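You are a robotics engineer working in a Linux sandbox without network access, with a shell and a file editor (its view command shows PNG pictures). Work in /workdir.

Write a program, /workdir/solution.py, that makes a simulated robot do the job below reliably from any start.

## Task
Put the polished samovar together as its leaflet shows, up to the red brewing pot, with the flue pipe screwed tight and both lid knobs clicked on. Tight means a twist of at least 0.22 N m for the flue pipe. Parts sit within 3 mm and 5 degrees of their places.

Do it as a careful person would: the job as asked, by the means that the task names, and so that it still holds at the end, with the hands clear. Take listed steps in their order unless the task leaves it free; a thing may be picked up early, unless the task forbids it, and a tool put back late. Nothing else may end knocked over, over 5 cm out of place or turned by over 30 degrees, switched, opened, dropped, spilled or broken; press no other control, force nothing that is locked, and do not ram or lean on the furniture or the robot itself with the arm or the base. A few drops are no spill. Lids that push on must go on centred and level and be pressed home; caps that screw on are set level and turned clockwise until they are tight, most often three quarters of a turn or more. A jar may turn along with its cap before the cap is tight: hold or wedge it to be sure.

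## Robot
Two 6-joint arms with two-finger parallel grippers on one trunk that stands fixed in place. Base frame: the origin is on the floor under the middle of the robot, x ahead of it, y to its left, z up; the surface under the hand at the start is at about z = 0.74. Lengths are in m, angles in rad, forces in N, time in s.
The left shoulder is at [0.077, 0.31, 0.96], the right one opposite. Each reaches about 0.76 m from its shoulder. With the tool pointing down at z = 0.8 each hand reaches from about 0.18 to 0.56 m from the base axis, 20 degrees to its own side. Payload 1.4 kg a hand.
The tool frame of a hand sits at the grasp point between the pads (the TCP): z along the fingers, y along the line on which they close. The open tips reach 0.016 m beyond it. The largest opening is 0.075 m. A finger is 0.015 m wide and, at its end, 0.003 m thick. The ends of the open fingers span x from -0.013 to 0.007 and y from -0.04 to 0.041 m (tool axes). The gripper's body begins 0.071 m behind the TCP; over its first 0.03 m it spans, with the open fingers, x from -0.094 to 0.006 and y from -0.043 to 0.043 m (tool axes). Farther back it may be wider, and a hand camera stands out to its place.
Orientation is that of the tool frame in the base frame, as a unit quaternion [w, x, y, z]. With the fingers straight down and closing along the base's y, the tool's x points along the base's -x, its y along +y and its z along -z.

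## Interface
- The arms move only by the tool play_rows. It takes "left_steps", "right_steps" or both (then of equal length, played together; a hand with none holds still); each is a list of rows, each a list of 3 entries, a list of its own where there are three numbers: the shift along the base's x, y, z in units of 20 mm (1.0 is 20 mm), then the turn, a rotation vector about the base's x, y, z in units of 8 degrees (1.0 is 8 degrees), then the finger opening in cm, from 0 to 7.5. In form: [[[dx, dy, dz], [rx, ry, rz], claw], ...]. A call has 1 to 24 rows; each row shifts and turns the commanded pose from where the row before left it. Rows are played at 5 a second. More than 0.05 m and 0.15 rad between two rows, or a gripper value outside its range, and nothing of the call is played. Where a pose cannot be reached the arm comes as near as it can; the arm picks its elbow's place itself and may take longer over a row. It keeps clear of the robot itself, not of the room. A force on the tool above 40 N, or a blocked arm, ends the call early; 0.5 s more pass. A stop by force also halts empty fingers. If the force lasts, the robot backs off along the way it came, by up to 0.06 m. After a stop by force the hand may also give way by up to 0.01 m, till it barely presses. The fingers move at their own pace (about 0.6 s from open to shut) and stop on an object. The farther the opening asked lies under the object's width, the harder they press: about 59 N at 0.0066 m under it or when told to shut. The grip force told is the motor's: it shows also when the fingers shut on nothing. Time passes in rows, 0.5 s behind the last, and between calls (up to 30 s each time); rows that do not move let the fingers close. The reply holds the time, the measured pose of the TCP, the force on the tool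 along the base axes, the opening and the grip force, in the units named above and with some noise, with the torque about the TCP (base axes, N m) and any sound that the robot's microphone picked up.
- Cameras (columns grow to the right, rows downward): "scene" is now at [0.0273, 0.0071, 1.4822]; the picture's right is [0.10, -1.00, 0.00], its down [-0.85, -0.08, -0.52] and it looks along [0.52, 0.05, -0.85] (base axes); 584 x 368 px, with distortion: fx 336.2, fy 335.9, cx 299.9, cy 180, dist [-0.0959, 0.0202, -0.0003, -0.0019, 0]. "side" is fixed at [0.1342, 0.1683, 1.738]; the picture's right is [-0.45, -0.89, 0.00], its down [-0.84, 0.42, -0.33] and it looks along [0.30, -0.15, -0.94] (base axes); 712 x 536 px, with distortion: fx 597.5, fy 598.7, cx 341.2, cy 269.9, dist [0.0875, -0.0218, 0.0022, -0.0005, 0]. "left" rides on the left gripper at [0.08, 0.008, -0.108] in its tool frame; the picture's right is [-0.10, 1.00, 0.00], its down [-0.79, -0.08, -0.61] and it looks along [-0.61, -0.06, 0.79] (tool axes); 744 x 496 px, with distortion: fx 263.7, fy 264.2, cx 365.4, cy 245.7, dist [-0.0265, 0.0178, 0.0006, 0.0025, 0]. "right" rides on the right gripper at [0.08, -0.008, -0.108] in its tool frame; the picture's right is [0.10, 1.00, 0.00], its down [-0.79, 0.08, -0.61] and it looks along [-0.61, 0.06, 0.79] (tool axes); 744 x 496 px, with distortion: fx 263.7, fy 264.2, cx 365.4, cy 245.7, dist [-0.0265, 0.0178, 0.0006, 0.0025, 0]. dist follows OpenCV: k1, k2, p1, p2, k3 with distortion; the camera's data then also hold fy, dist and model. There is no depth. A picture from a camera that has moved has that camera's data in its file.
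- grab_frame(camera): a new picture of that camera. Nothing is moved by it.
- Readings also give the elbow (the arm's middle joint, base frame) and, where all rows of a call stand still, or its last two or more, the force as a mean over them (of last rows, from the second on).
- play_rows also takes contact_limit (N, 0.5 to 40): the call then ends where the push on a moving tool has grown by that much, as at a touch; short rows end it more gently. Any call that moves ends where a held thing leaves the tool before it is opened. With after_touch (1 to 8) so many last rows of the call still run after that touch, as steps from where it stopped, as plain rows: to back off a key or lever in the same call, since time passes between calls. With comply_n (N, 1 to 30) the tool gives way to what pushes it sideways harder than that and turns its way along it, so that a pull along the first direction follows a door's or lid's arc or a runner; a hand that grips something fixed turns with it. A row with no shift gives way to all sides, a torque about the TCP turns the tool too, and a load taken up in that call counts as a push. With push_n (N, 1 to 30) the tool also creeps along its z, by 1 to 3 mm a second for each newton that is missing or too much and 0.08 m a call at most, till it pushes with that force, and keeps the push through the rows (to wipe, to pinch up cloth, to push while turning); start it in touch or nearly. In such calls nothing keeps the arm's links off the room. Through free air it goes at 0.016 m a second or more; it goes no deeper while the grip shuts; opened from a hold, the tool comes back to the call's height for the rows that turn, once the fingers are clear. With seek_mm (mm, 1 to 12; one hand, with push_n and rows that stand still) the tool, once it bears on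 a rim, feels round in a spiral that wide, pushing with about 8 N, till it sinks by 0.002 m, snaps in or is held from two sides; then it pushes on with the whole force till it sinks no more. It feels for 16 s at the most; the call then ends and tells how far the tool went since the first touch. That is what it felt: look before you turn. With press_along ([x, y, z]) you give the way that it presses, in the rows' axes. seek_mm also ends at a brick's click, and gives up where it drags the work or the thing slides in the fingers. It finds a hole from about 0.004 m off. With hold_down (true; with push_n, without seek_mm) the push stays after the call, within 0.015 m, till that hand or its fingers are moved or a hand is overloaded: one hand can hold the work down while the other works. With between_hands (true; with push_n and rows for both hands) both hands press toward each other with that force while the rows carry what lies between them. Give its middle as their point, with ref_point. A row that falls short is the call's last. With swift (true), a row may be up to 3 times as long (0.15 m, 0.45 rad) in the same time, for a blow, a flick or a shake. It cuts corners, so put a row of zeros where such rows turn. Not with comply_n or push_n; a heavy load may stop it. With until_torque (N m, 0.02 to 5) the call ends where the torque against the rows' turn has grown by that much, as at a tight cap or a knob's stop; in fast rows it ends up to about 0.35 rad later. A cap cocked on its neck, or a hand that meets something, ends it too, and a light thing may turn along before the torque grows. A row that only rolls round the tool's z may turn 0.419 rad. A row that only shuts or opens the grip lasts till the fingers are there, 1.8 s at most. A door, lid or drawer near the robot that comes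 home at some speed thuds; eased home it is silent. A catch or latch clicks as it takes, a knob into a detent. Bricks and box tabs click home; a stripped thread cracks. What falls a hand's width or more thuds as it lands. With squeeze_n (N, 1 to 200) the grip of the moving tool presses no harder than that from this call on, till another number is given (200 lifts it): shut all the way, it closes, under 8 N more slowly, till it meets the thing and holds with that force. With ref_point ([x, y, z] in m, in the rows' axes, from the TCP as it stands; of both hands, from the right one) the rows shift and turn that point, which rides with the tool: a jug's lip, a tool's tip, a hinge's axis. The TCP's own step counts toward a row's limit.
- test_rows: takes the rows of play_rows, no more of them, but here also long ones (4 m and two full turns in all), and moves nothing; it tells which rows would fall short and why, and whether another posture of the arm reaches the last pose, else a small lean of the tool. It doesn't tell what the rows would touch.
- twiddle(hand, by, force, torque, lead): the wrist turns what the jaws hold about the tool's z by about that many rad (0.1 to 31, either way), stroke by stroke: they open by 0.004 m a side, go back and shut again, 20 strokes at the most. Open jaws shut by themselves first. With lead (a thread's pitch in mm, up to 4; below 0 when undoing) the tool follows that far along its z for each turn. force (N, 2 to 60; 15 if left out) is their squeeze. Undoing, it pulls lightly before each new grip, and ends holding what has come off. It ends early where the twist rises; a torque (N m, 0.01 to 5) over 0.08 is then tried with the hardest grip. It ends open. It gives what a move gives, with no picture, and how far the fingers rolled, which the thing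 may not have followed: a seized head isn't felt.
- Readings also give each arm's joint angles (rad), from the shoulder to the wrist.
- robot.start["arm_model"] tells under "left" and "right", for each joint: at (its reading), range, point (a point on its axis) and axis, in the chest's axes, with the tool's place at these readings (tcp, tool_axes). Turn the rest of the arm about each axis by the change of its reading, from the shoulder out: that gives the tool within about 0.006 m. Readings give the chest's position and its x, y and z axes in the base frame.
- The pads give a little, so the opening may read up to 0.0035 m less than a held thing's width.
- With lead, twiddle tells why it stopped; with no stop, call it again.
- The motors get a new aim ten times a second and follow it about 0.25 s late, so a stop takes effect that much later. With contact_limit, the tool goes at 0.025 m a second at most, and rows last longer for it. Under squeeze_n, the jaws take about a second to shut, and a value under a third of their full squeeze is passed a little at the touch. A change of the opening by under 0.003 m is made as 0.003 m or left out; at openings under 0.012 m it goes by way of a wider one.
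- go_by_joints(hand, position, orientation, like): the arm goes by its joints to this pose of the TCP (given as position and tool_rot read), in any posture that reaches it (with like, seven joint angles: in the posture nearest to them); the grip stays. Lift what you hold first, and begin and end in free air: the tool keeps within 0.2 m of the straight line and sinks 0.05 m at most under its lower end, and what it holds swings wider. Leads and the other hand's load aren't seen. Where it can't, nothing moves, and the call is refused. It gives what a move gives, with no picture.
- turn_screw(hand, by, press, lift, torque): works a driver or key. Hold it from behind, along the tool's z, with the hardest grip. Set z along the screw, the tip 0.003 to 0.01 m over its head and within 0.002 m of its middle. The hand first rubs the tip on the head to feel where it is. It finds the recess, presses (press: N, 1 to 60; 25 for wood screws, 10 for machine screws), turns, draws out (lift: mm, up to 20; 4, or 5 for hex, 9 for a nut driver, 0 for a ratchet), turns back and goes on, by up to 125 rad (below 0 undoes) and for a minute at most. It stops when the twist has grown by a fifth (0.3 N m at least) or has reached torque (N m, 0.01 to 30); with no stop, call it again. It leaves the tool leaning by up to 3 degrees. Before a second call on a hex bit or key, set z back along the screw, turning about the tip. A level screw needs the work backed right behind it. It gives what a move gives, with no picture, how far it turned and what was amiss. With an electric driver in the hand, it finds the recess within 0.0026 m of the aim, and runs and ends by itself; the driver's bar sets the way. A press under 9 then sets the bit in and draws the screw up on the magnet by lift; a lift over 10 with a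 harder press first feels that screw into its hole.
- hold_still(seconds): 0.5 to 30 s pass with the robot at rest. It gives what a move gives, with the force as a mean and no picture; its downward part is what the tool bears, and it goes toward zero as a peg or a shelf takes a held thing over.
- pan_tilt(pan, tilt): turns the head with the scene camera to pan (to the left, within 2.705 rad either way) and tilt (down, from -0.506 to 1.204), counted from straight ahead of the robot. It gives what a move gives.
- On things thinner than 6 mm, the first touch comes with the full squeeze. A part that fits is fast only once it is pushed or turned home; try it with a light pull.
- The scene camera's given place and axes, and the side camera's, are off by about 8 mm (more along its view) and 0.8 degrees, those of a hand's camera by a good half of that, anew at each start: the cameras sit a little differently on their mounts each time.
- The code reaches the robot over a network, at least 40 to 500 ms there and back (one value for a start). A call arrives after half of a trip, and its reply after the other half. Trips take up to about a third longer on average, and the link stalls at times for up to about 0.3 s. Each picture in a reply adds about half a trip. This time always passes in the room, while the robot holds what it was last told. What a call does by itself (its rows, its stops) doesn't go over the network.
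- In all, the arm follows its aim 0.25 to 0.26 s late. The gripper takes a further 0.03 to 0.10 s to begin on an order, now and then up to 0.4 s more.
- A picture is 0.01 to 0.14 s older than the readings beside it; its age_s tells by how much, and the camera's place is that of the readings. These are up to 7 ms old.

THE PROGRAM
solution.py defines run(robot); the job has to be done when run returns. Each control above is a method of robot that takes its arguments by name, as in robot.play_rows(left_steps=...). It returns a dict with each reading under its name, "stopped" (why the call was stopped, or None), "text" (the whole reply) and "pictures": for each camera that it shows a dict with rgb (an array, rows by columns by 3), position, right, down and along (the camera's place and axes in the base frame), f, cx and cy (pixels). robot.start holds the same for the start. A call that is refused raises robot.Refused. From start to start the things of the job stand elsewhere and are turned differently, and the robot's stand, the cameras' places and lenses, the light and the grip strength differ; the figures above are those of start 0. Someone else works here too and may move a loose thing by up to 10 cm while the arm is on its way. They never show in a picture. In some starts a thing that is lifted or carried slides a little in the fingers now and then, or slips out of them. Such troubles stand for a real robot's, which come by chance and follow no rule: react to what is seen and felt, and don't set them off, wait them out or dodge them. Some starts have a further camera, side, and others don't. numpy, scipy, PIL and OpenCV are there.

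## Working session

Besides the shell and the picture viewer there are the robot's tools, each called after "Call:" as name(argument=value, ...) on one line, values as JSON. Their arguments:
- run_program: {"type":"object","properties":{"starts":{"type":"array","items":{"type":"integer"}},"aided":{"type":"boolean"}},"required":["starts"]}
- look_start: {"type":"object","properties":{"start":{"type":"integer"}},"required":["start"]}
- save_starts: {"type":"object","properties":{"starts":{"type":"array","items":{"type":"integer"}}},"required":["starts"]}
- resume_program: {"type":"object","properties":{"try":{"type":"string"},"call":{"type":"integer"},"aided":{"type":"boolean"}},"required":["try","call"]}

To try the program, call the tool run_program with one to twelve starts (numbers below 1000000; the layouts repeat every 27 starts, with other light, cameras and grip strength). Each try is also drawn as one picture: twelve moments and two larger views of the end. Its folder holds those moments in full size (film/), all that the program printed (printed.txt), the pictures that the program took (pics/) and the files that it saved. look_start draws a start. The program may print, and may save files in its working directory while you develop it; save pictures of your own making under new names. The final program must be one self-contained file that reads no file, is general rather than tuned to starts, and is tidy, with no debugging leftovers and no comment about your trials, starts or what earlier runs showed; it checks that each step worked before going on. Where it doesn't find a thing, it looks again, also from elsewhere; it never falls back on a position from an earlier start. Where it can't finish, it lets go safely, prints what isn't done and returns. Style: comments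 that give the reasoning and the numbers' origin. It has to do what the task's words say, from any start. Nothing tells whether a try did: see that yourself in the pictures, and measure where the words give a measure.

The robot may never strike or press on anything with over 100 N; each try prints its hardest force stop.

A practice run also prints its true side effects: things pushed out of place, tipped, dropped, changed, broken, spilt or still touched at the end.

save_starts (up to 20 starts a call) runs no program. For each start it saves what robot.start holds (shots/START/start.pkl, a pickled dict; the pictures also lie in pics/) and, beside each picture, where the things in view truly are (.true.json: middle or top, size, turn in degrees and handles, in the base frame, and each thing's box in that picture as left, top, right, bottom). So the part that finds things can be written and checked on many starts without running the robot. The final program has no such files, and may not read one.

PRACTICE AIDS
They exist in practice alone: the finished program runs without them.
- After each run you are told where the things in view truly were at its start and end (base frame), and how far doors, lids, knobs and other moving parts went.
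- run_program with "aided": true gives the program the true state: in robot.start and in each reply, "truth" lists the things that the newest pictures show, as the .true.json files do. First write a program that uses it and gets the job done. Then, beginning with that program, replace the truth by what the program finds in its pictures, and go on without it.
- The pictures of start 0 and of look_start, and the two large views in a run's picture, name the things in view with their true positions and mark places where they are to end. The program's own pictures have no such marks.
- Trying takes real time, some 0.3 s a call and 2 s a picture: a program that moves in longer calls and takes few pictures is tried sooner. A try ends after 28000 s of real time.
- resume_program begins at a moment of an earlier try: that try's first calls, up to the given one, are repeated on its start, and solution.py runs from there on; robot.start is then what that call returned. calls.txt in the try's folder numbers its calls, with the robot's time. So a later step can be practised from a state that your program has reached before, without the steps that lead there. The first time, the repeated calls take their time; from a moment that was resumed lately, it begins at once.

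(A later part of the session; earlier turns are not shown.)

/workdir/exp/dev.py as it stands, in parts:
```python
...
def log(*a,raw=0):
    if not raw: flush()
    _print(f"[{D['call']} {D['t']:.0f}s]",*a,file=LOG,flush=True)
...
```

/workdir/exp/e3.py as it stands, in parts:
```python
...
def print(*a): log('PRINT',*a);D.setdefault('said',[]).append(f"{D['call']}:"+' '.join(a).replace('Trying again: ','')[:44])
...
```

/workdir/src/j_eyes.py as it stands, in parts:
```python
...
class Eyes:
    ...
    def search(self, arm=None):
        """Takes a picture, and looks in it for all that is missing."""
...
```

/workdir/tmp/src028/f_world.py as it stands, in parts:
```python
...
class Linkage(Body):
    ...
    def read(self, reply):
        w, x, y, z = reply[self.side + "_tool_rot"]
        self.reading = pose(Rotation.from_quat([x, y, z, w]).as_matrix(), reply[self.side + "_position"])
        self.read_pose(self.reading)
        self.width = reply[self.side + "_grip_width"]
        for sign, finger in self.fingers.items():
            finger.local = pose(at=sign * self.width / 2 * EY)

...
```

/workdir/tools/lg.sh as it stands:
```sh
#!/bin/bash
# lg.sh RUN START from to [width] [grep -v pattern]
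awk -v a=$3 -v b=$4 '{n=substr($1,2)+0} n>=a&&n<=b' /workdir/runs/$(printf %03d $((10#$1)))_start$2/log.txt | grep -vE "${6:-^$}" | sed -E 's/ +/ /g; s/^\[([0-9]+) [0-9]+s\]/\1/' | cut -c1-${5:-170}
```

```bash
cd /workdir && cat src/k_work.py src/m_job.py
```

```text
# ----------------------------------------------------------------------------
# Picking and placing
# ----------------------------------------------------------------------------

PARKED = np.array([1.3, -0.1, 1.75, 1.2, 0, 0])  # out to the side, clear of the table and of the head's view
OVERLOOK = np.array([-0.5, 0.1, 1.6, 1.2, 0, 0])  # high over the middle of the table


def clearing(tool, thing):
    """How far the tool has to rise for its fingertips to be just above the thing."""
    return (thing.skin() @ way_in(tool)).max() - (apply(tool, TIP_CORNERS) @ way_in(tool)).min() + 6 * MM


class Hands:
    def __init__(self, robot):
        self.robot, self.world = robot, World()
        self.arms = [Arm(robot, self.world, side) for side in SIDES]
        self.eyes = Eyes(robot, self.world)
        self.busy = []  # the arm at work, and the other if it is watching

    def other(self, arm):
        return next(each for each in self.arms if each is not arm)

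    def missing(self):
        return [thing for thing in self.world.things if not thing.found]

    def expect_all(self):
        for thing in self.missing():
            raise Setback(f"{thing} has been moved")

    def go(self, arm, posture):
        if slack(posture) < 0 or not (way := Space(arm).way_to(posture)):
            raise Setback(f"the {arm.side} arm finds no way")
        arm.follow(way, 25 * MM if arm.held else 35 * MM)

    def park(self, arm):
        if np.abs(arm.q - arm.mirrored(PARKED)).max() > 0.15:
            self.go(arm, arm.mirrored(PARKED))

    def travel(self, arm, T):
        self.park(self.other(arm))
        self.busy = [arm]
        self.go(arm, arm.posture(T))

    def watch(self, thing, T, tools):
        """One camera is unsure of distance. So the other hand looks at `thing`, at T, from another side,
        where it is out of the way of a hand that works at the poses `tools`."""
        arm, other = self.busy[0], self.other(self.busy[0])
        blocking = [item for tool in tools for item in arm.shapes(arm.posture(tool))]
        _, view = viewpoint([other], thing, T, 55 * DEG, [arm.camera.pose()[:3, 3]], blocking)
        if view is not None and (way := Space(other).way_to(other.posture(view))):
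            other.follow(way, 35 * MM)
            self.busy = [arm, other]

    def grasp(self, thing, move):
        arm, grip = move.arm, move.grip

        def tool(height):
            T = thing.pose() @ grip.askew @ move.tool
            return shifted(T, height * way_in(T))

        # The fingers take their new opening at once, so they must have room for that where they are.
        space = Space(arm)
        if min(space.gaps(arm.q, each, 6 * MM).min() for each in np.linspace(arm.opening, grip.opening, 6)) < 5 * MM:
            self.park(arm)
        arm.opening, clear = grip.opening, clearing(tool(0), thing)
        self.travel(arm, tool(max(HOVER, clear)))
        self.world.loosen(thing, spread((0.7, 0.7, 0), (0, 0, 1)), pose(at=thing.middle()))
        self.eyes.take_stock(self.eyes.picture(arm), within=0.33)
        self.expect_all()
        for _ in range(3):
            arm.settle(tool(clear), within=1.2 * MM)
            self.eyes.check([arm], thing)
            if length((tool(clear) - arm.pose())[:2, 3]) < 2 * MM:
                break
        arm.settle(tool(0), within=1 * MM)
        arm.set_opening(max(grip.width - 10 * MM, 0), step=8 * MM)
        if abs(arm.width + 1 * MM - grip.width) > 3 * MM:
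            arm.set_opening(grip.opening)
            thing.call_in_doubt()
            raise Setback(f"the fingers have not got hold of {thing}")
        self.take_hold(arm, thing, grip)
        thing.local = thing.local @ grip.askew

    def pick(self, thing, move):
        """Takes `thing`, unless it is in the hand already, and lifts it clear."""
        arm, under = move.arm, thing.parent
        if arm.held is thing:
            return
        self.grasp(thing, move)
        low = arm.pose()
        self.rise(arm, HOVER)
        _, quality = self.eyes.look([arm], thing)
        # If it looks wrong again and again, that is rather a matter of the light.
        if quality is not None and quality < FITS - 0.06 * thing.put_back:
            thing.put_back += 1
            thing.call_in_doubt()
            arm.glide(low, pace=4 * MM)
            self.leave(arm, under)
            raise Setback(f"{thing} has shifted in the fingers")

    def take_hold(self, arm, thing, grip):
        self.world.attach(thing, arm)
        self.world.loosen(thing, spread((0.4, 1.5, 0.4), (2.5, 1, 2.5)), arm.pose() @ pose(at=PAD))
        arm.held, arm.grip, arm.load, arm.opening = thing, grip, thing.kind.kg, 0

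    def let_go(self, arm, parent):
        thing = arm.held
        self.world.attach(thing, parent)
        self.world.loosen(thing, spread(1, 2))
        arm.held, arm.load = None, 0.0
        arm.follow([arm.q], 5 * MM)  # without the load the arm would spring up
        arm.opening = arm.width
        arm.set_opening(arm.grip.opening, step=15 * MM)

    def rise(self, arm, by):
        """Lifts the hand, as far as it has room."""
        for share in (1, 0.85, 0.7, 0.4):
            T = shifted(arm.pose(), share * by * way_in(arm.pose()))
            if slack(arm.posture(T)) > 0.02:
                return arm.glide(T)

    def leave(self, arm, under=None, fast=False):
        """Lets go of the held thing, draws back, and sees that it has stayed, unless it is `fast`."""
        thing = arm.held
        self.let_go(arm, under)
        if under:
            self.world.loosen(under.root(), spread((0.5, 0.5, 0), (0, 0, 0.5)))
        else:
            self.rests(thing)
        self.rise(arm, max(HOVER, clearing(arm.pose(), thing) + 6 * MM))
        (self.eyes.look if fast else self.eyes.check)(self.busy, thing, under)

    def rests(self, thing):
        """Takes it as known that `thing` rests on the table."""
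        level = pose(at=thing.middle())
        self.world.loosen(thing, spread((0, 0, 2), (2, 2, 0)), level)
        self.world.insist(None, thing, thing.kind.at_rest(thing.pose()), spread((999, 999, 0.3), (0.2, 0.2, 999)), level)

    def lower(self, arm, goal, under=None, entry=0.0, proud=0.0):
        """Brings the held thing down to the pose `goal()`, on the part `under` or on the table. It meets
        that part `entry` m above this pose, and comes to rest `proud` m above it."""
        thing = arm.held

        def tool(height, aside=0, steps=0):
            return shifted(turned(goal(), steps), height * EZ + aside) @ inverse(thing.local)

        def miss():
            return (thing.pose() - goal())[:3, 3]

        self.expect_all()
        self.travel(arm, tool(entry + 20 * MM))
        swept = [tool(0, 0, steps) for steps in range(0, TURNS, 2 if arm.grip is PIPE_END else TURNS)]
        self.watch(thing, shifted(goal(), entry * EZ),
                   [arm.pose()] + [T for T in swept + [tool(55 * MM)] if slack(arm.posture(T)) > 0])
        self.eyes.look(self.busy, thing, under)
        self.expect_all()
        for attempt in range(7):
            aside = min(attempt, 1) * 1.3 * MM * rot_z(2.4 * attempt) @ EX
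            for _ in range(4):
                arm.settle(tool(entry + 5 * MM, aside), within=0.6 * MM if under else 3 * MM)
                self.eyes.look(self.busy, thing, under)
                if length((miss() - aside)[:2]) < 0.8 * MM or not under:
                    break
            # The arm is soft, so a step that is blocked presses with a few newtons only.
            height, last = miss()[2], FAR
            while height > proud + 0.8 * MM and last - height > 1.5 * MM:
                arm.glide(tool(max(height - 7 * MM, proud - 1.5 * MM), aside), pace=3 * MM)
                height, last = miss()[2], height
            arm.bear_down(3)
            if miss()[2] > proud + 2 * MM:
                self.world.loosen(thing, spread(1, 1.5))
                pictures, _ = self.eyes.look(self.busy, thing, under)
                if attempt == 1 and under and under.kind in (URN, LID):  # they may have been turned unnoticed
                    Poll(under, spins(85, 6, first=-42)).count(pictures, to_beat=2.5)
            if miss()[2] < proud + (2.5 if under else 8) * MM:
                return
        thing.call_in_doubt()
        raise Setback(f"{thing} does not go in")

    def click_on(self, arm):
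        """Presses a knob ever harder till it is heard to snap. Push fits take up to 25 N."""
        for push in range(8, 33, 4):
            if "snap" not in self.world.heard:
                arm.bear_down(push)
        arm.bear_down(2)
        return "snap" in self.world.heard

    def screw_tight(self, arm, goal, under):
        """Turns the pipe clockwise, stroke by stroke, till its twist is well over the 0.22 N m asked for."""
        pipe, twists = arm.held, [0.07]  # the wrist's own friction, in N m, which the median will tell better

        def rolled(T, angle):
            axis = pose(at=goal()[:3, 3])
            return axis @ pose(rot_z(angle)) @ inverse(axis) @ T

        # Pushing down starts the thread. Once the twist rises, a harder push keeps the foot from
        # turning on the table; if it turns even so, the twist that it keeps up has to do.
        stiff = strained = 0
        for _ in range(20):
            T = arm.pose()
            while slack(arm.posture(T := rolled(T, -0.07 if stiff else -0.3))) > REACH_SLACK:
                T[2, 3] = arm.pose()[2, 3]
                arm.glide(T, push=15 + 2 * strained if stiff else 7)
                twist = arm.reply[arm.side + "_moment"][2]
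                twists += [twist] * (twist < 0.2)
                twist -= np.median(twists)
                stiff = 4 if twist > 0.12 else max(stiff - 1, 0)
                strained += twist > 0.27
                if twist > 0.38 or strained > 5:
                    return arm.bear_down(2)
            self.let_go(arm, under)
            back = [arm.pose()]
            while slack(arm.posture(T := rolled(back[-1], 0.15))) > REACH_SLACK:
                back.append(T)
            arm.follow([arm.posture(T) for T in back], 10 * MM)
            self.world.loosen(under, spread((1, 1, 0), (0, 0, 1)))
            self.eyes.look(self.busy, pipe, under.group()[0])
            turn = bearing(back[-1][:, 0]) - bearing(arm.grip.tools[0][:, 0])
            arm.settle(pose(rot_z(turn), np.r_[goal()[:2, 3], pipe.pose()[2, 3]]) @ arm.grip.tools[0], within=1 * MM)
            arm.set_opening(0)
            self.take_hold(arm, pipe, arm.grip)
        raise Setback("the flue pipe does not get tight")


# ----------------------------------------------------------------------------
# The job
# ----------------------------------------------------------------------------

class Seat:
    """Where a part belongs (mm), in the frame of the part `on` that centres it. They meet `entry` mm above
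    that, and the part stands `proud` till it is fastened."""

    def __init__(self, kind, on, at, entry, proud=0, rot=np.eye(3), grips=None):
        self.kind, self.on, self.rot, self.grips = kind, on, rot, grips
        self.at, self.entry, self.proud = np.array(at) * MM, entry * MM, proud * MM


SEATS = [  # in the leaflet's order
    Seat(RING, FOOT, (0, 0, 30), 10),
    Seat(URN, FOOT, (0, 0, 47), 18),
    Seat(PIPE, FOOT, (0, 0, 58), 14, proud=8, grips=[PIPE_END]),
    Seat(HANDLE, URN, (81, 0, 89.8), 11, rot=rot_x(np.pi / 2)),
    Seat(HANDLE, URN, (-81, 0, 89.8), 11, rot=rot_x(np.pi / 2)),
    Seat(KEY, URN, (0, -86, 27.2), 19),
    Seat(LID, PIPE, (0, 0, 95), 32),
    Seat(KNOB, LID, (44, 0, 13), 8.5, proud=1.5, grips=KNOB_SIDES),
    Seat(KNOB, LID, (-44, 0, 13), 8.5, proud=1.5, grips=KNOB_SIDES),
    Seat(CROWN, PIPE, (0, 0, 121), 15),
    Seat(POT, CROWN, (0, 0, 22), 7),
    Seat(CAP, POT, (0, 0, 51), 7),
]


class Job(Survey):
    def __init__(self, robot):
        super().__init__(robot)
        self.loose = [thing for thing in self.world.things if thing.kind.kg]
        self.site = None
        self.ghost = []  # clouds of points where the samovar is going to stand

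    def on_table(self, margin, nearest):
        """Spots that are `margin` inside the table's edges, and at least `nearest` ahead of the robot."""
        return GRID[np.all([GRID @ out < edge - margin for out, edge in self.world.table_edges], 0) & (GRID[..., 0] >= nearest)]

    def free_places(self, thing, rests):
        """Poses on the table, tilted by `rests`, in which `thing` has room: a list for each spot, the handiest first."""
        others = [other.skin() for other in self.world.things if other is not thing]
        taken = cKDTree(thinned(np.vstack(others + self.world.clutter + self.ghost)[:, :2], 5 * MM))
        lies = [thing.kind.on_table(pose(rot_x(rest * DEG))) for rest in rests]
        radius = max(length(apply(T, thing.shape.coarse_skin)[:, :2]).max() for T in lies)
        grid = self.on_table(0.7 * radius + 15 * MM, 0.26)
        room = taken.query(grid)[0]
        # An arm works best about 0.33 m from its shoulder.
        reach = np.min([length(grid - shoulder(side)[:2]) for side in SIDES], 0)
        merit = np.where(room > 25 * MM, np.minimum(room, radius + 0.06) - 2 * np.square(reach - 0.33), -FAR)
        while merit.max() > -FAR:
            spot = np.r_[grid[merit.argmax()], 0]
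            merit[length(grid - spot[:2]) < 0.05] = -FAR
            poses = [turned(pose(at=spot), steps) @ T for T in lies for steps in range(0, TURNS, 2)]
            yield [each for each in poses if taken.query(apply(each, thing.shape.coarse_skin)[:, :2])[0].min() > 14 * MM]

    def shift(self, thing, move):
        """Carries out a move that ends on the table."""
        self.pick(thing, move)
        self.lower(move.arm, lambda: move.goal)
        self.leave(move.arm)

    def stopover(self, planner, onward, as_it_is=False):
        """The best move to a free place, counting the cost `onward(pose)` of going on from there."""
        thing, best, spots = planner.thing, Move(), 0
        picks, rests, tilt = planner.picks(), thing.kind.rests, angle_between(thing.pose()[:3, 2], EZ) / DEG
        if abs(tilt - rests[0]) < 20 and thing.parent not in self.arms:
            rests = rests[:1]
        # What stands on its head is laid over as far as a hand can lean, and falls the rest of the way.
        for poses in self.free_places(thing, [tilt] if as_it_is else np.minimum(rests, 100)) if picks else ():
            for T in poses:
                move = planner.best(picks, [T] if T[2, 2] > 0.9 else thing.kind.alike(T))
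                if move.cost < best.cost and (cost := move.cost + onward(move.goal)) < best.cost:
                    best = dataclasses.replace(move, cost=cost)
            spots += bool(best)
            if best.cost < picks[0].cost + 3 * spots:
                break
        return best

    def free_hands(self, but=None):
        for arm in self.arms:
            if arm.held and arm.held is not but:
                self.set_aside(arm.held)

    def holder_places(self):
        """The poses to which the holder may be slid: well within 5 cm and 30 degrees of where it was found."""
        middle = pose(at=self.the(HOLDER).middle())
        return [shifted(middle, 36 * MM * way[:3, 0]) @ pose(rot_z(turn * DEG)) @ inverse(middle) @ self.the(HOLDER).pose()
                for way in spins(360, 30) for turn in (-18, 0, 18)]

    def slide_holder(self, thing):
        """Slides the holder, to bring `thing` on it within reach, or else to clear the way to `thing`."""
        holder, planner = self.the(HOLDER), Planner(thing, but=self.world.things)
        load = [each for each in holder.group() if each is not thing]
        others = [each for each in self.world.things if not each.rides_on(holder)]

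        def start(T):
            return T @ thing.local if thing.parent is holder else thing.pose()

        def met(T):
            return [other for other in others if holder.shape.distance(apply(inverse(T), other.skin()), 12 * MM).min() < 12 * MM]

        def cost(T):
            moved = [apply(T @ inverse(holder.pose()), each.skin()) for each in load]
            return Planner(thing, but=[holder, *self.loose], also=moved).pick_cost(start(T)) + len(met(T))

        places = [T for T in self.holder_places if planner.picks(start(T))
                  and all(other in self.loose and other is not thing for other in met(T))]
        if not places or cost(goal := min(places, key=cost)) == np.inf and thing in others:
            raise Setback(f"no hand can get at {thing}")
        for other in met(goal):
            self.set_aside(other, 1)
        move = self.prepare(holder, [goal])
        self.grasp(holder, move)
        move.arm.glide(goal @ inverse(holder.local), pace=3 * MM)
        self.leave(move.arm)

    def make_way(self, thing, depth):
        """Sets aside a part that keeps the hands from `thing`."""
        near = sorted((other for other in self.loose if other is not thing),
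                      key=lambda other: length(other.middle() - thing.middle()))[:5]
        for group in (group for count in (1, 2) for group in itertools.combinations(near, count)):
            if depth < 2 and Planner(thing, but=group).picks():
                return self.set_aside(group[0], depth + 1)
        if depth or thing.kind is HOLDER:
            raise Setback(f"no hand can get at {thing}")
        self.slide_holder(thing)

    def set_aside(self, thing, depth=0):
        self.free_hands(but=thing)
        for _ in range(2):
            if not Planner(thing).picks():
                self.make_way(thing, depth)
        move = (self.stopover(Planner(thing), Planner(thing, also=self.ghost).pick_cost)
                or self.stopover(Planner(thing), lambda T: 0, as_it_is=True))
        if not move:
            raise Setback(f"there is no room to set {thing} aside")
        self.shift(thing, move)

    def prepare(self, thing, goals, rise=HOVER, grips=None):
        """A move that takes `thing` to one of `goals`, with one of `grips`. If there is none, makes one
        possible: by setting the thing down elsewhere to grip it anew, or by clearing away what is in the way."""
        def direct(start=None):
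            return planner.best(planner.picks(start, grips), goals, rise)

        self.free_hands(but=thing)
        for _ in range(4):
            planner = Planner(thing)
            if not planner.picks():
                self.make_way(thing, 0)
            elif move := direct():
                return move
            elif thing in self.loose and (move := self.stopover(planner, lambda T: direct(T).cost)):
                self.shift(thing, move)
            else:
                break
        raise Setback(f"no hand can take {thing} to its place")

    def choose_site(self):
        """The urn's pose over the table: with its tap to the robot, in reach of both arms, and where
        the fewest parts have to make way."""
        def in_the_way(site):
            outline = cKDTree(apply(site, URN.shape.coarse_skin)[:, :2])
            near = [thing for thing in self.loose if thing.kind not in (FOOT, RING, URN)
                    and outline.query(thing.middle()[:2])[0] < 40 * MM]
            return len({*near, *self.lying_on(site)})

        def nearer_shoulder(point):
            return min(map(shoulder, SIDES), key=lambda each: length(point - each))[:2]

        # The foot's pads lie 46 mm from its middle. To screw the pipe, a hand has to point straight
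        # down at z = 0.93, which it can up to 0.42 m from its shoulder.
        spots = self.on_table(56 * MM, 0.32)
        reach = length(spots - nearer_shoulder(self.the(PIPE).middle() + 0.1 * EY))
        costs = np.square((spots - [0.34, 0.03]) / [0.06, 0.07]).sum(1) + 300 * np.maximum(reach - 0.4, 0)
        facing = nearer_shoulder(self.the(HOLDER).middle())
        sites = [(costs[k], pose(rot_z(bearing(facing - spots[k]) + np.pi / 2), (*spots[k], TABLE_Z))) for k in costs.argsort()[:450:3]]
        return min(sites, key=lambda site: site[0] + in_the_way(site[1]))[1]

    def lying_on(self, site):
        return [thing for thing in self.loose if thing.kind is not FOOT
                and length(apply(thing.pose(), thing.shape.coarse_skin)[:, :2] - site[:2, 3]).min() < 74 * MM]

    def place_foot(self):
        foot, self.ghost = self.the(FOOT), []
        self.free_hands(but=foot)
        self.site = site = self.choose_site()
        self.ghost = [apply(site, kind.shape.skin + height * MM * EZ) for kind, height in ((URN, 47), (POT, 201))]
        for thing in self.lying_on(site):
            self.set_aside(thing)
        self.shift(foot, self.prepare(foot, FOOT.alike(site)))
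        self.loose.remove(foot)

    def clear_round_site(self):
        """Sets aside the parts that the hands could hardly get at once the urn stands."""
        for thing in self.loose:
            if thing.kind is not URN and length(thing.middle() - self.the(FOOT).middle()) < 0.2:
                now, later = (Planner(thing, but=self.loose, also=also).picks() for also in ((), self.ghost))
                if now and (len(later) < len(now) / 6 or later[0].cost > now[0].cost + 2):
                    self.set_aside(thing)

    def stand_ready(self, thing, seat):
        """Stands `thing` upright where a hand can take it to its seat with the grip that this needs."""
        def ready(start=None):
            return planner.best(planner.picks(start, seat.grips), thing.kind.alike(self.pose_of(seat)), seat.entry + 20 * MM)

        for _ in range(3):
            planner = Planner(thing)
            if ready():
                return
            good = (poses for poses in self.free_places(thing, [0]) if poses and ready(poses[0]))
            self.shift(thing, self.prepare(thing, sum(itertools.islice(good, 3), [])))
            self.examine(thing)
        raise Setback(f"{thing} does not stay upright")

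    def pose_of(self, seat):
        """The urn is turned to suit the foot's six pads, and every later part to suit the urn."""
        yaw = bearing(self.the(URN).pose()[:, 0])
        if seat.kind in (RING, URN):
            yaw = bearing(self.site[:, 0])
            yaw += wrap(bearing(self.the(FOOT).pose()[:, 0]) - yaw, np.pi / 3)
        at = apply(self.the(seat.on).pose(), seat.at)
        if seat.kind in (POT, CAP):  # half way back to the samovar's axis, or errors would add up along the stack
            at[:2] = (at + self.the(PIPE).middle())[:2] / 2
        return pose(rot_z(yaw) @ seat.rot, at)

    def nearest_fit(self, thing, seat):
        return min(thing.kind.alike(self.pose_of(seat)), key=lambda T: length(change_between(T, thing.pose())))

    def sits(self, thing, seat):
        """Whether it is well within the 3 mm and 5 degrees asked for."""
        off = change_between(self.nearest_fit(thing, seat), thing.pose())
        # These are centred and level once they are down, though a gleaming rim may make them look tilted.
        if thing.kind in (RING, CROWN, CAP) and off[2] < 0.4 * MM:
            return length(off[:3]) < 4.5 * MM
        turn = off[3:5] if thing.kind.fold == TURNS else off[3:]
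        return length(off[:3]) < 2.4 * MM and length(turn) < 3.7 * DEG

    def bring(self, thing, seat):
        """Puts `thing` into its seat, and keeps hold of it."""
        kind, self.world.heard = thing.kind, ""
        if kind is URN:
            self.clear_round_site()
        if kind is PIPE:
            self.stand_ready(thing, seat)
        turns = kind.alike(pose())
        if kind is KEY and not any(pick.grip in KEY_BOW for pick in Planner(thing, but=self.loose).picks()):
            turns = spins(360, 15)  # it has fallen over: it goes in at any angle, and is turned at the next attempt
        move = self.prepare(thing, self.pose_of(seat) @ turns, seat.entry + 20 * MM, seat.grips)
        turn = min(turns, key=lambda T: np.abs(self.pose_of(seat) @ T - move.goal).sum())
        self.pick(thing, move)
        self.lower(move.arm, lambda: self.pose_of(seat) @ turn, self.the(seat.on), seat.entry, seat.proud)
        thing.seat = seat

    def fit(self, seat):
        under = self.the(seat.on)
        thing = min((thing for thing in self.loose if thing.kind is seat.kind),
                    key=lambda thing: (thing.parent not in self.arms, length(thing.middle() - self.pose_of(seat)[:3, 3])))
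        if not thing.seat:
            self.bring(thing, seat)
        elif picks := Planner(thing).picks(grips=seat.grips):
            self.grasp(thing, picks[0])
        else:
            raise Setback(f"no hand can get at {thing} in its seat")
        arm, fast = thing.parent, thing.kind is PIPE
        if thing.kind is PIPE:
            self.screw_tight(arm, lambda: self.pose_of(seat), under)
            # The last turn may have taken the foot along, with the urn or without it.
            self.world.loosen(under, spread((6, 6, 0), 0))
            self.world.loosen(self.the(URN), spread(0, (0, 0, 8)))
            Poll(under, spins(115, 6, first=-66)).count([self.eyes.picture(each) for each in self.busy])
        if thing.kind is KNOB:
            fast = self.click_on(arm)
        self.leave(arm, under, fast)
        if not fast and not self.sits(thing, seat):
            thing.seat = None
            raise Setback(f"{thing} does not sit right")
        # Now its seat tells its height and tilt better than the pictures do.
        self.world.loosen(thing, spread(0.7, 1))
        self.world.insist(under, thing, self.nearest_fit(thing, seat),
                          spread((0.4 if fast else 1.5,) * 2 + (0.3,), (0.3, 0.3, 999)), pose(at=thing.middle()))
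        self.loose.remove(thing)

    def look_in_seat(self, seat, picture, thing):
        """A part that is not on the table may have fallen into its seat."""
        if seat and not thing.found and thing.kind is seat.kind:
            under, before = self.the(seat.on), self.world.state()
            self.world.reset(thing, under, inverse(under.pose()) @ shifted(self.pose_of(seat), seat.proud / 2 * EZ), spread(3, 5))
            if not Poll(thing, thing.mix_ups()).count([picture]):
                return self.world.restore(before)
            thing.set_found(True)
            thing.seat = seat if seat.proud else None

    def back_off(self):
        """Gets the hand clear after a setback. It keeps what it carries, but lifts nothing that may be fastened."""
        for arm in self.busy[:1]:
            arm.balked.append(arm.pose())
            with contextlib.suppress(Setback):
                arm.send([arm.command])  # fingers that are empty now shut
            if arm.has_dropped():
                arm.held.set_found(False)
                self.let_go(arm, None)
            elif arm.held and (arm.held.seat or arm.held.kind is HOLDER):
                self.let_go(arm, arm.held.seat and self.the(arm.held.seat.on))
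            with contextlib.suppress(Setback):
                self.park(self.other(arm))
            if arm.pose()[2, 3] < 1.03:
                self.rise(arm, 60 * MM)

    def persist(self, seat=None):
        """Does one step of the leaflet, as often as it takes. The first step, without a seat, is the foot's."""
        for attempt in range(8):
            try:
                if attempt:
                    self.back_off()
                if attempt or seat:
                    self.eyes.glance()
                if self.missing():
                    self.find_all(functools.partial(self.look_in_seat, seat))
                for thing in sorted(self.loose, key=lambda thing: thing.middle()[1]):
                    if not thing.examined:
                        if thing.parent in self.arms:
                            self.set_aside(thing)
                        self.examine(thing)
                return self.fit(seat) if seat else self.place_foot()
            except Setback as setback:
                print(f"Trying again: {setback}")
        raise Stuck("too many setbacks")

    def withdraw(self):
        """Sets down what is held, and parks the arms."""
        self.ghost = []
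        for attempt in range(5):
            with contextlib.suppress(Setback):
                if attempt or self.loose:
                    self.back_off()
                self.free_hands()
                for arm in self.busy[::-1] + self.arms:
                    self.park(arm)
                return


def run(robot):
    job = Job(robot)
    try:
        for seat in [None, *SEATS]:
            job.persist(seat)
    except Stuck as reason:
        print(f"Giving up: {reason}. Not fitted: {', '.join(map(str, job.loose))}.")
    job.withdraw()
```

```bash
cd /workdir && ls runs/030_start62 runs/026_start8 runs/026_start35 2>&1 | head -20; for d in runs/02[5-9]_start{0,27,54,15,42,8,35} runs/030_start69; do [ -f $d/log.txt ] && echo $d $(grep -h VERDICT $d/log.txt | cut -c1-230); done; grep -n "STATE\|PRINT\|MOVE\|FORCED" runs/030_start65/log.txt | cut -c1-150; grep -c FORCED runs/030_*/log.txt
```

```text
ls: cannot access 'runs/026_start8': No such file or directory
runs/026_start35:
calls.txt
film
film.png
log.txt
pics
printed.txt
snaps.pkl
solution.py
state_0foot.pkl
state_0surveyed.pkl
state_1ring.pkl
state_2urn.pkl
state_3pipe.pkl
state_4handle.pkl

runs/030_start62:
log.txt
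pics
runs/026_start0 [705 1306s] VERDICT CHECK key:2.9mm,0d,t0 ['514:the lid knob has been moved']
runs/028_start54 [720 1007s] VERDICT CHECK handle:2.8mm,0d,t45 foot:0.0mm,6d,t0 ['19:the flue pipe is not where it was seen', '96:the vent ring has been moved']
runs/025_start15 [759 1041s] VERDICT CHECK handle:2.8mm,0d,t45 ['120:the vent ring does not sit right', '156:the vent ring does not sit right']
runs/027_start42 [1290 1715s] VERDICT CHECK knob:92.4mm,0d,t75 knob:9.1mm,0d,t75 crown:310.3mm,0d,t0 pot:250.7mm,140d,t0 cap:418.6mm,0d,t0 ['129:the vent ring does not sit right', '529:the left hand does not get to its place', '591:the lid knob ha
runs/026_start35 _run(robot);v=verdict(robot);log('VERDICT',v,D.get('said'));_print(v,'cpu %.0f'%time.process_time(),D.get('said',[])[:6])
runs/027_start35 [908 1230s] VERDICT CHECK knob:57.0mm,0d,t91 crown:261.2mm,0d,t0 pot:383.1mm,-150d,t0 cap:406.6mm,0d,t0 ['500:the lid knob has slipped out', '600:the lid knob has slipped out', '750:the lid knob does not go in', '846:the lid knob
runs/030_start69 [703 1003s] VERDICT CHECK foot:0.0mm,4d,t0 None
1:[1 1s] === STATE 0foot cpu 1
59:[43 115s] === STATE 0surveyed cpu 18
60:[43 115s] MOVE cap left cost 0.1 tilt 0 w 15 from [389.   28.7] to [330. 490. 740.]
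81:[72 157s] MOVE knob left cost 1.3 tilt 12 w 18 from [326.8  50.1] to [390. 305. 740.]
102:[99 199s] MOVE foot left cost 0.1 tilt 0 w 9 from [471.9 203.9] to [355.  30. 740.]
124:[129 240s] === STATE 1ring cpu 28
126:[130 240s] MOVE ring left cost 1.3 tilt 41 w 54 from [627.3 116.1] to [355.6  30.  770. ]
153:[161 283s] === STATE 2urn cpu 31
155:[162 283s] MOVE urn left cost 0.8 tilt 15 w 5 from [539.3 418.7] to [505. 430. 740.]
184:[198 334s] MOVE urn left cost 0.6 tilt 15 w 5 from [504.6 431. ] to [355.5  30.4 787.1]
226:[250 405s] === STATE 3pipe cpu 40
228:[251 405s] MOVE pipe left cost 4.4 tilt 137 w 34 from [637.2 239.6] to [465. 352. 757.]
252:[283 453s] MOVE pipe left cost 2.1 tilt 82 w 34 from [470.2 419.4] to [ 420. -285.  740.]
282:[322 524s] MOVE pipe right cost 1.7 tilt 0 w 34 from [ 419.2 -286.4] to [354.8  30.  798.1]
486:[613 869s] PRINT Trying again: the flue pipe does not get tight
518:[654 930s] === STATE 4handle cpu 69
520:[655 930s] MOVE handle right cost 4.5 tilt 52 w 17 from [632.2 -88.4] to [413.6 -22.6 877. ]
559:[699 985s] === STATE 5handle cpu 73
561:[700 985s] MOVE handle right cost 4.2 tilt 52 w 17 from [ 640.  -147.2] to [292.5  87.2 877.1]
587:[729 1026s] === STATE 6key cpu 75
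589:[730 1026s] MOVE key left cost 3.8 tilt 52 w 5 from [661.2  50.6] to [375. 400. 740.]
613:[764 1074s] MOVE key left cost 1.2 tilt 0 w 31 from [375.6 399.2] to [293.1 -30.5 814.8]
649:[807 1131s] === STATE 7lid cpu 82
651:[808 1131s] MOVE lid right cost 0.8 tilt 24 w 44 from [ 496.4 -136. ] to [352.8  31.4 893.4]
680:[842 1178s] === STATE 8knob cpu 85
682:[843 1178s] MOVE knob left cost 1.0 tilt 24 w 18 from [533.   95.5] to [320.6  61.6 906.3]
711:[874 1221s] === STATE 9knob cpu 88
713:[875 1221s] MOVE knob left cost 1.0 tilt 24 w 18 from [387.5 307.6] to [385.9   3.3 906.4]
745:[909 1266s] === STATE 10crown cpu 92
747:[910 1266s] MOVE crown left cost 0.8 tilt 12 w 60 from [325.3 217.8] to [353.3  32.8 919.4]
777:[946 1311s] === STATE 11pot cpu 96
779:[947 1311s] MOVE pot right cost 1.5 tilt 30 w 72 from [ 373.3 -160.8] to [352.7  32.  941.4]
805:[976 1361s] === STATE 12cap cpu 99
807:[977 1361s] MOVE cap left cost 0.8 tilt 24 w 15 from [324.9 491.4] to [352.3  31.6 992.4]
runs/030_start45/log.txt:0
runs/030_start59/log.txt:0
runs/030_start60/log.txt:0
runs/030_start61/log.txt:0
runs/030_start62/log.txt:0
runs/030_start63/log.txt:0
runs/030_start64/log.txt:0
runs/030_start65/log.txt:0
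runs/030_start66/log.txt:0
runs/030_start67/log.txt:0
runs/030_start68/log.txt:0
runs/030_start69/log.txt:0
```

```bash
cd /workdir && sh tools/lg.sh 030 67 690 794 260 "glide\|opening"
```

```text
691 look lr urn78 pipe81 urn60 pipe72 | lid q76 d0.2,0.0 [366.7 44.4 893.2] t0.1 true [350. 54.] [893. 919.] t0 y-42.0 | knob q73 d1.1,1.4 [399.4 15.1 906. ] t1.1 true [383. 25.] [906. 925.] t0 y29.0
691 SITS knob [ 0.1 0.1 -0.3 -0.1 -1.1 -0.1]
691 === STATE 10crown cpu 82
692 look s urn69 pipe70 lid76 foot83 hold65 key69 pot70 hand70 hand83 crow72 knob80 cap79
692 MOVE crown right cost 0.8 tilt 24 w 60 from [ 378. -359.9] to [366.1 43.8 919.1]
692 way l 1 [ 1.3 -0.1 1.8 1.2 0. 0. ]
693 way r 1 [-0.2 0.1 2.4 0.2 -0.2 -0.4]
695 look r crow73
696 glide r err [-1.4 1.3 -2.1] z 789.7 [-0.2, -0.2, 1.9] L 
697 glide r err [ 0.6 -0.4 0.1] z 791.9 [-0.3, 0.4, -2.6] L 
698 look r hold78 urn63 | crown q68 d0.7,0.0 [ 379.1 -360.1 740.1] t0.1 true [ 364. -350.] [740. 769.] t0 y-13.0
699 glide r err [ 0.1 -0. -0.6] z 772.2 [0.2, -0.1, 1.2] L 
703 opening 50.0 width 59.7 52.0
704 glide r err [ 2. -0.4 1.5] z 781.7 [0.1, 0.2, -3.2] 
705 look r hold77 urn70 | crown q73 d1.5,0.4 [ 380.6 -360.6 780.8] t0.3 true [ 365. -351.] [780. 809.] t0 y-13.0
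705 way r 2 [ 0.9 0.5 1.2 1. -0.1 -0.2]
706 STOPPED stopped in row 7 (right hand): the held thing left the tool; the commanded pose is now the measured one
706 TEXT stopped in row 7 (right hand): the held thing left the tool; the commanded pose is now the measured one
707 PRINT Trying again: stopped in row 7 (right hand): the held thing left the tool; the commanded pose is now the measured one
715 opening 75.0 width 75.1 0.2
716 glide r err [ 0.8 -0.1 0.6] z 942.1 [-0.6, 0.3, -3.4] 
717 look s urn68 pipe68 lid79 foot82 hold73 key69 hand71 hand76 knob82 cap79 knob78
717 way r 1 [-1.3 -0.1 1.8 1.2 -0. -0. ]
719 look s urn68 pipe70 lid79 foot82 hold73 key69 pot70 hand71 hand77 knob81 cap79 knob79 | FIND crown [ 443.1 -196.9 754.5]
719 TRUNK [ 8.6 1. 2.3 -0. -0. -0.3]
719 VIEW crown right d 0.20 el 50 apart [] cpu 0.0
719 way r 1 [0. 0.6 1.7 0.6 0. 0.1]
721 look r hold73 pot71 | TURN crown NOFIT lead 0.0 yaw 143 t0 true [ 438. -191.] [740. 769.] t180 y-44.0 | crown q37 d0.0,0.0 [ 443.1 -196.9 740. ] t0.0 true [ 438. -191.] [740. 769.] t180 y-44.0
721 VIEW crown right d 0.20 el 50 apart [80] cpu 0.0
721 way r 2 [ 0.3 0.8 1.4 0.7 -0. 1.5]
723 look r hold75 cap67 | TURN crown NOFIT lead 0.0 yaw 143 t0 true [ 438. -191.] [740. 769.] t180 y-44.0 | crown q39 d0.0,0.0 [ 442.5 -196.9 740. ] t0.0 true [ 438. -191.] [740. 769.] t180 y-44.0
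723 VIEW crown right d 0.20 el 50 apart [44, 70] cpu 0.0
723 way r 1 [ 0.3 0.9 1.3 0.8 0.1 -1. ]
726 look r hold68 urn62 | TURN crown NOFIT lead 0.0 yaw 144 t0 true [ 438. -191.] [740. 769.] t180 y-44.0 | crown q36 d0.0,0.0 [ 442.5 -196.9 740. ] t0.0 true [ 438. -191.] [740. 769.] t180 y-44.0
726 VIEW crown left d 0.20 el 36 apart [64, 53, 93] cpu 0.0
726 way r 1 [-1.3 -0.1 1.8 1.2 -0. -0. ]
728 way l 2 [-1. 1. 1.1 0.5 -0. -0.1]
731 look l hold77 pot72 | TURN crown NOFIT lead 0.0 yaw 144 t0 true [ 438. -191.] [740. 769.] t180 y-44.0 | crown q34 d0.0,0.0 [ 442.5 -196.9 740. ] t0.0 true [ 438. -191.] [740. 769.] t180 y-44.0
732 look l hold77 pot73 | FIND crown NO
732 PRINT Trying again: the crown is not where it was seen
734 glide l err [-2.3 3.8 -5.3] z 879.9 [0.1, 0.5, -1.2] 
735 look s urn74 foot82 key68 cap78
735 way l 2 [ 1.3 -0.1 1.8 1.2 0. 0. ]
738 look s urn70 pipe70 lid80 foot82 hold74 key66 pot72 hand72 hand79 knob82 cap79 knob79 | FIND crown [ 442.5 -197.2 754.5]
738 TRUNK [ 8.1 0.7 2.4 -0. -0. -0.2]
738 VIEW crown right d 0.20 el 50 apart [] cpu 0.0
738 way r 1 [0. 0.6 1.7 0.6 0. 0.1]
740 look r hold73 pot72 | TURN crown NOFIT lead 0.0 yaw 131 t0 true [ 438. -191.] [740. 769.] t180 y-44.0 | crown q37 d0.0,0.0 [ 442.6 -197.2 740. ] t0.0 true [ 438. -191.] [740. 769.] t180 y-44.0
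740 VIEW crown right d 0.20 el 50 apart [79] cpu 0.0
740 way r 2 [ 0.3 0.8 1.4 0.7 -0. 1.5]
742 look r hold76 cap66 | TURN crown NOFIT lead 0.0 yaw 131 t0 true [ 438. -191.] [740. 769.] t180 y-44.0 | crown q37 d0.0,0.0 [ 442.1 -197.2 740. ] t0.0 true [ 438. -191.] [740. 769.] t180 y-44.0
742 VIEW crown left d 0.20 el 36 apart [64, 53] cpu 0.0
742 way r 1 [-1.3 -0.1 1.8 1.2 -0. -0. ]
743 way l 2 [-1. 1. 1.1 0.5 -0. -0.1]
746 look l hold77 pot74 | TURN crown NOFIT lead 0.0 yaw 131 t0 true [ 438. -191.] [740. 769.] t180 y-44.0 | crown q33 d0.0,0.0 [ 442.1 -197.2 740. ] t0.0 true [ 438. -191.] [740. 769.] t180 y-44.0
746 VIEW crown right d 0.20 el 50 apart [44, 70, 95] cpu 0.0
746 way l 2 [ 1.3 -0.1 1.8 1.2 0. 0. ]
748 way r 1 [ 0.3 0.9 1.3 0.8 0.1 -1. ]
751 look r hold66 urn58 | TURN crown NOFIT lead 0.0 yaw 131 t0 true [ 438. -191.] [740. 769.] t180 y-44.0 | crown q39 d0.0,0.0 [ 442.1 -197.2 740. ] t0.0 true [ 438. -191.] [740. 769.] t180 y-44.0
752 look r hold66 urn59 foot64 cap78 ring75 | FIND crown NO
752 PRINT Trying again: the crown is not where it was seen
754 glide r err [-0.5 2.3 -1.8] z 863.0 [0.2, -0.2, -1.8] 
755 look s urn69 pipe72 lid80 foot82 hold75 key71 pot72 hand72 hand83 knob83 cap80 knob81
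755 way r 1 [-1.3 -0.1 1.8 1.2 -0. -0. ]
758 look s urn71 pipe71 lid80 foot82 hold75 key67 pot72 hand72 hand83 knob83 cap79 knob82 | FIND crown NO
758 VIEW crown right d 0.20 el 50 apart [] cpu 0.0
758 way r 1 [ 0.2 0.3 2.1 0.2 0.1 -0.2]
760 look r hold75 pot63 cap78 | FIND crown NO | TURN crown NOFIT lead 0.0 yaw 25 t0 true [ 438. -191.] [740. 769.] t180 y-44.0
760 VIEW crown left d 0.25 el 50 apart [78] cpu 0.1
760 way r 1 [-1.3 -0.1 1.8 1.2 -0. -0. ]
761 way l 1 [-0.9 1. 0.9 0.7 -0.2 1.1]
764 look l hold78 pot69 | FIND crown NO | TURN crown NOFIT lead 0.0 yaw 25 t0 true [ 438. -191.] [740. 769.] t180 y-44.0
764 VIEW crown left d 0.20 el 36 apart [53, 63] cpu 0.0
764 way l 2 [-0.9 0.8 1.6 -0.2 0.1 -0.8]
767 look l hold77 pot71 cap76 | FIND crown NO | TURN crown NOFIT lead 0.0 yaw 26 t0 true [ 438. -191.] [740. 769.] t180 y-44.0
767 VIEW crown right d 0.25 el 50 apart [80, 75] cpu 0.0
767 way l 2 [ 1.3 -0.1 1.8 1.2 0. 0. ]
769 way r 1 [ 0.2 0.4 2. 0.2 0.2 -1. ]
771 look r hold75 pot62 urn71 foot70 ring69 cap81 | FIND crown NO | TURN crown NOFIT lead 0.0 yaw 25 t0 true [ 438. -191.] [740. 769.] t180 y-44.0
771 VIEW crown left d 0.25 el 50 apart [63, 79] cpu 0.0
771 way r 1 [-1.3 -0.1 1.8 1.2 -0. -0. ]
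772 way l 1 [-0.9 1. 0.9 0.6 -0.2 1.1]
775 look l hold77 pot69 | FIND crown NO | TURN crown NOFIT lead 0.0 yaw 26 t0 true [ 438. -191.] [740. 769.] t180 y-44.0
775 VIEW crown right d 0.25 el 66 apart [73, 77] cpu 0.1
775 way l 1 [ 1.3 -0.1 1.8 1.2 0. 0. ]
777 way r 1 [ 0.8 -0.2 2.3 0.8 0. 0.4]
779 look r urn70 key63 foot70 hold77 pot66 ring38 cap77 | FIND crown NO | TURN crown NOFIT lead 0.0 yaw 28 t0 true [ 438. -191.] [740. 769.] t180 y-44.0
779 VIEW crown right d 0.25 el 50 apart [81, 68] cpu 0.0
779 way r 1 [ 0.2 0.7 1.4 0.4 0.2 -1.1]
781 look r pot38 hold72 | FIND crown NO | TURN crown NOFIT lead 0.0 yaw 28 t0 true [ 438. -191.] [740. 769.] t180 y-44.0
781 VIEW crown left d 0.31 el 50 apart [88, 110] cpu 0.0
781 way r 1 [-1.3 -0.1 1.8 1.2 -0. -0. ]
782 way l 1 [-0.1 -0.2 2.3 0.9 -0. -0. ]
784 look l urn70 pipe75 lid63 foot75 hand78 key67 ring69 knob65 pot53 cap66 | FIND crown NO | TURN crown NOFIT lead 0.0 yaw 30 t0 true [ 438. -191.] [740. 769.] t180 y-44.0
784 VIEW crown left d 0.25 el 50 apart [106, 61] cpu 0.0
784 way l 1 [-0.3 1. 1. 0.6 -0.2 1.1]
786 look l | FIND crown NO | TURN crown NOFIT lead 0.0 yaw 31 t0 true [ 438. -191.] [740. 769.] t180 y-44.0
786 VIEW crown left d 0.31 el 50 apart [60, 91] cpu 0.0
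786 way l 2 [ 0.9 0.7 1.3 1.4 -0. 0.6]
788 look l foot69 cap73 | FIND crown NO | TURN crown NOFIT lead 0.0 yaw 30 t0 true [ 438. -191.] [740. 769.] t180 y-44.0
788 VIEW crown left d 0.20 el 36 apart [52, 53] cpu 0.1
788 way l 2 [ 0.3 0.4 2.3 -0.5 0.2 -0.8]
790 look l | FIND crown NO | TURN crown NOFIT lead 0.0 yaw 29 t0 true [ 438. -191.] [740. 769.] t180 y-44.0
790 PRINT Giving up: the crown cannot be found. Not fitted: the brewing pot, the crown, the brewing pot lid.
792 glide l err [ 1.7 4.1 -1.9] z 906.4 [0.3, 0.2, -3.7] 
792 way l 1 [ 1.3 -0.1 1.8 1.2 0. 0. ]
794 END ring [0. 0. 0.] yaw 0 tilt 0
794 END urn [-0.8 -0.3 0. ] yaw 0 tilt 0
794 END pipe [0. 0. 0.] yaw 0 tilt 0
794 END key [-0.9 0.4 0. ] yaw 1 tilt 0
794 END handle [-1. -0.7 0. ] yaw 0 tilt 15
794 END handle [-0.5 -0.7 0. ] yaw 0 tilt 15
794 END lid [-0.7 0.7 0. ] yaw 0 tilt 0
794 END knob [-0.7 1.3 0. ] yaw 0 tilt 0
794 END knob [-0.6 0.2 0. ] yaw 0 tilt 0
794 END crown [ 228.7 -122.4 -179. ] yaw 0 tilt 180
794 END pot [ 468.7 -163.3 -201. ] yaw 35 tilt 0
794 END cap [ 268.2 105.6 -252. ] yaw 0 tilt 0
794 END foot [0. 0. 0.] yaw -1 tilt 0
794 VERDICT CHECK crown:315.2mm,0d,t180 pot:535.5mm,35d,t0 cap:382.9mm,0d,t0 ['44:the lid knob is not where it should be', '707:stopped in row 7 (right hand): the held thin', '732:the crown is not where it was seen', '752:the crown is not where it was seen', '
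```

```bash
cd /workdir && tail -n 12 runs/030_start62/log.txt | cut -c1-250; ls runs/030_start62/pics | tail -3; ls -la --time-style=full-iso runs/030_start6[2-4]/log.txt; tail -n 8 runs/026_start35/log.txt | cut -c1-200; python - <<'E'
import glob,re
for d in sorted(glob.glob('runs/0[1-3]*_start*')):
    try: L=open(d+'/log.txt').read().split('\n')
    except: continue
    last=None
    for i,l in enumerate(L):
        if ' MOVE ' in l: last=l.split()[3]
        if 'STOPPED' in l and 'held thing left' in l and not any('FORCED' in x for x in L[max(0,i-8):i]):
            t=[m[1] for x in L[i:i+40] if (m:=re.search(r'\| (?:TURN )?'+str(last)+r' [^|]*true (\[[^|]*)',x))]
            v=[x for x in L if 'VERDICT' in x]
            print(d[5:],l[:38],last,t[:1],v[0][10:40] if v else '')
E
```

```text
  File "solution.py", line 42, in vector_of
    return Rotation.from_matrix(rot).as_rotvec()
           ~~~~~~~~~~~~~~~~~~~~^^^^^
  File "scipy/spatial/transform/_rotation.pyx", line 1140, in scipy.spatial.transform._rotation.Rotation.from_matrix
    t, result_t = _commonType(a)
                  ~~~~~~~~~~~^^^
    if isComplexType(type_):
       ~~~~~~~~~~~~~^^^^^^^
RecursionError: maximum recursion depth exceeded

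236_right.png
248_scene.json
248_scene.png
-rw-r--r-- 1 agent agent 118048 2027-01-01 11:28:13.995033093 +0000 runs/030_start62/log.txt
-rw-r--r-- 1 agent agent  52103 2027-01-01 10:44:57.898908984 +0000 runs/030_start63/log.txt
-rw-r--r-- 1 agent agent  59543 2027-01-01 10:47:25.202916026 +0000 runs/030_start64/log.txt
  File "solution.py", line 2036, in lower
    self.eyes.tell_turn(pictures, under, spins(85, 6, first=-42), to_beat=2.5)
    ~~~~~~~~~~~~~~~~~~~^^^^^^^^^^^^^^^^^^^^^^^^^^^^^^^^^^^^^^^^^^^^^^^^^^^^^^^
  File "solution.py", line 2542, in g
    if after: after(r,*a,**k)
              ~~~~~^^^^^^^^^^
TypeError: <lambda>() got an unexpected keyword argument 'to_beat'

015_start1 [584 785s] STOPPED stopped in row 5 (r cap ['[ 438. -316.] [740. 769.] 0'] 
015_start10 [189 272s] STOPPED stopped in row 6 (l pipe [] 
015_start13 [425 568s] STOPPED stopped in row 2 (r key ['[292. -34.] [814. 869.] 0'] 
015_start8 [53 90s] STOPPED stopped in row 6 (lef ring ['[318. 170.] [740. 764.] 0'] 
017_start10 [524 632s] STOPPED stopped in row 7 (l pipe ['[379. 409.] [735. 865.] t45 y79.0'] s] VERDICT CHECK key:308.5mm,7
021_start10 [205 343s] STOPPED stopped in row 14 ( urn ['[436. 339.] [740. 852.] t0 y137.0 ']  VERDICT CHECK key:468.6mm,-32
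021_start10 [273 464s] STOPPED stopped in row 24 ( pipe ['[334. 503.] [736. 778.] t90 y89.0 ']  VERDICT CHECK key:468.6mm,-32
021_start10 [543 870s] STOPPED stopped in row 14 ( key []  VERDICT CHECK key:468.6mm,-32
023_start5 [26 63s] STOPPED stopped in row 6 (lef key [] 
023_start8 [127 265s] STOPPED stopped in row 6 (r crown [] 
025_start18 [627 957s] STOPPED stopped in row 7 (l lid ['[264. 463.] [740. 766.] t0 y88.0 '] ] VERDICT OK 1.8 ['31:the flue
025_start20 [662 926s] STOPPED stopped in row 8 (l crown ['[ 335. -103.] [740. 769.] t0 y-127.0'] ] VERDICT OK 1.4 ['663:stopped
025_start23 [211 337s] STOPPED stopped in row 8 (l pipe ['[662. 172.] [733. 781.] t90 y-173.0']  VERDICT CHECK pipe:358.5mm,0d
026_start13 [650 919s] STOPPED stopped in row 4 (r pot ['[ 600. -372.] [740. 798.] t0 y-19.0 '] ] VERDICT OK 1.4 ['651:stopped
027_start44 [334 682s] STOPPED stopped in row 7 (l pipe ['[329. 456.] [737. 777.] t90 y-4.0 '] ] VERDICT CHECK key:423.0mm,38
028_start56 [693 1019s] STOPPED stopped in row 14  pot ['[-813. 9805.] [-60030. -59919.] t27 y36.0'] ] VERDICT CHECK pot:61733.5mm,
030_start64 [619 911s] STOPPED stopped in row 7 (r lid ['[491. -26.] [740. 766.] t0 y-92.0'] ] VERDICT OK 2.2 ['35:the foot
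030_start67 [706 1043s] STOPPED stopped in row 7 ( crown ['[ 438. -191.] [740. 769.] t180 y-44.0 '] ] VERDICT CHECK crown:315.2mm,
```

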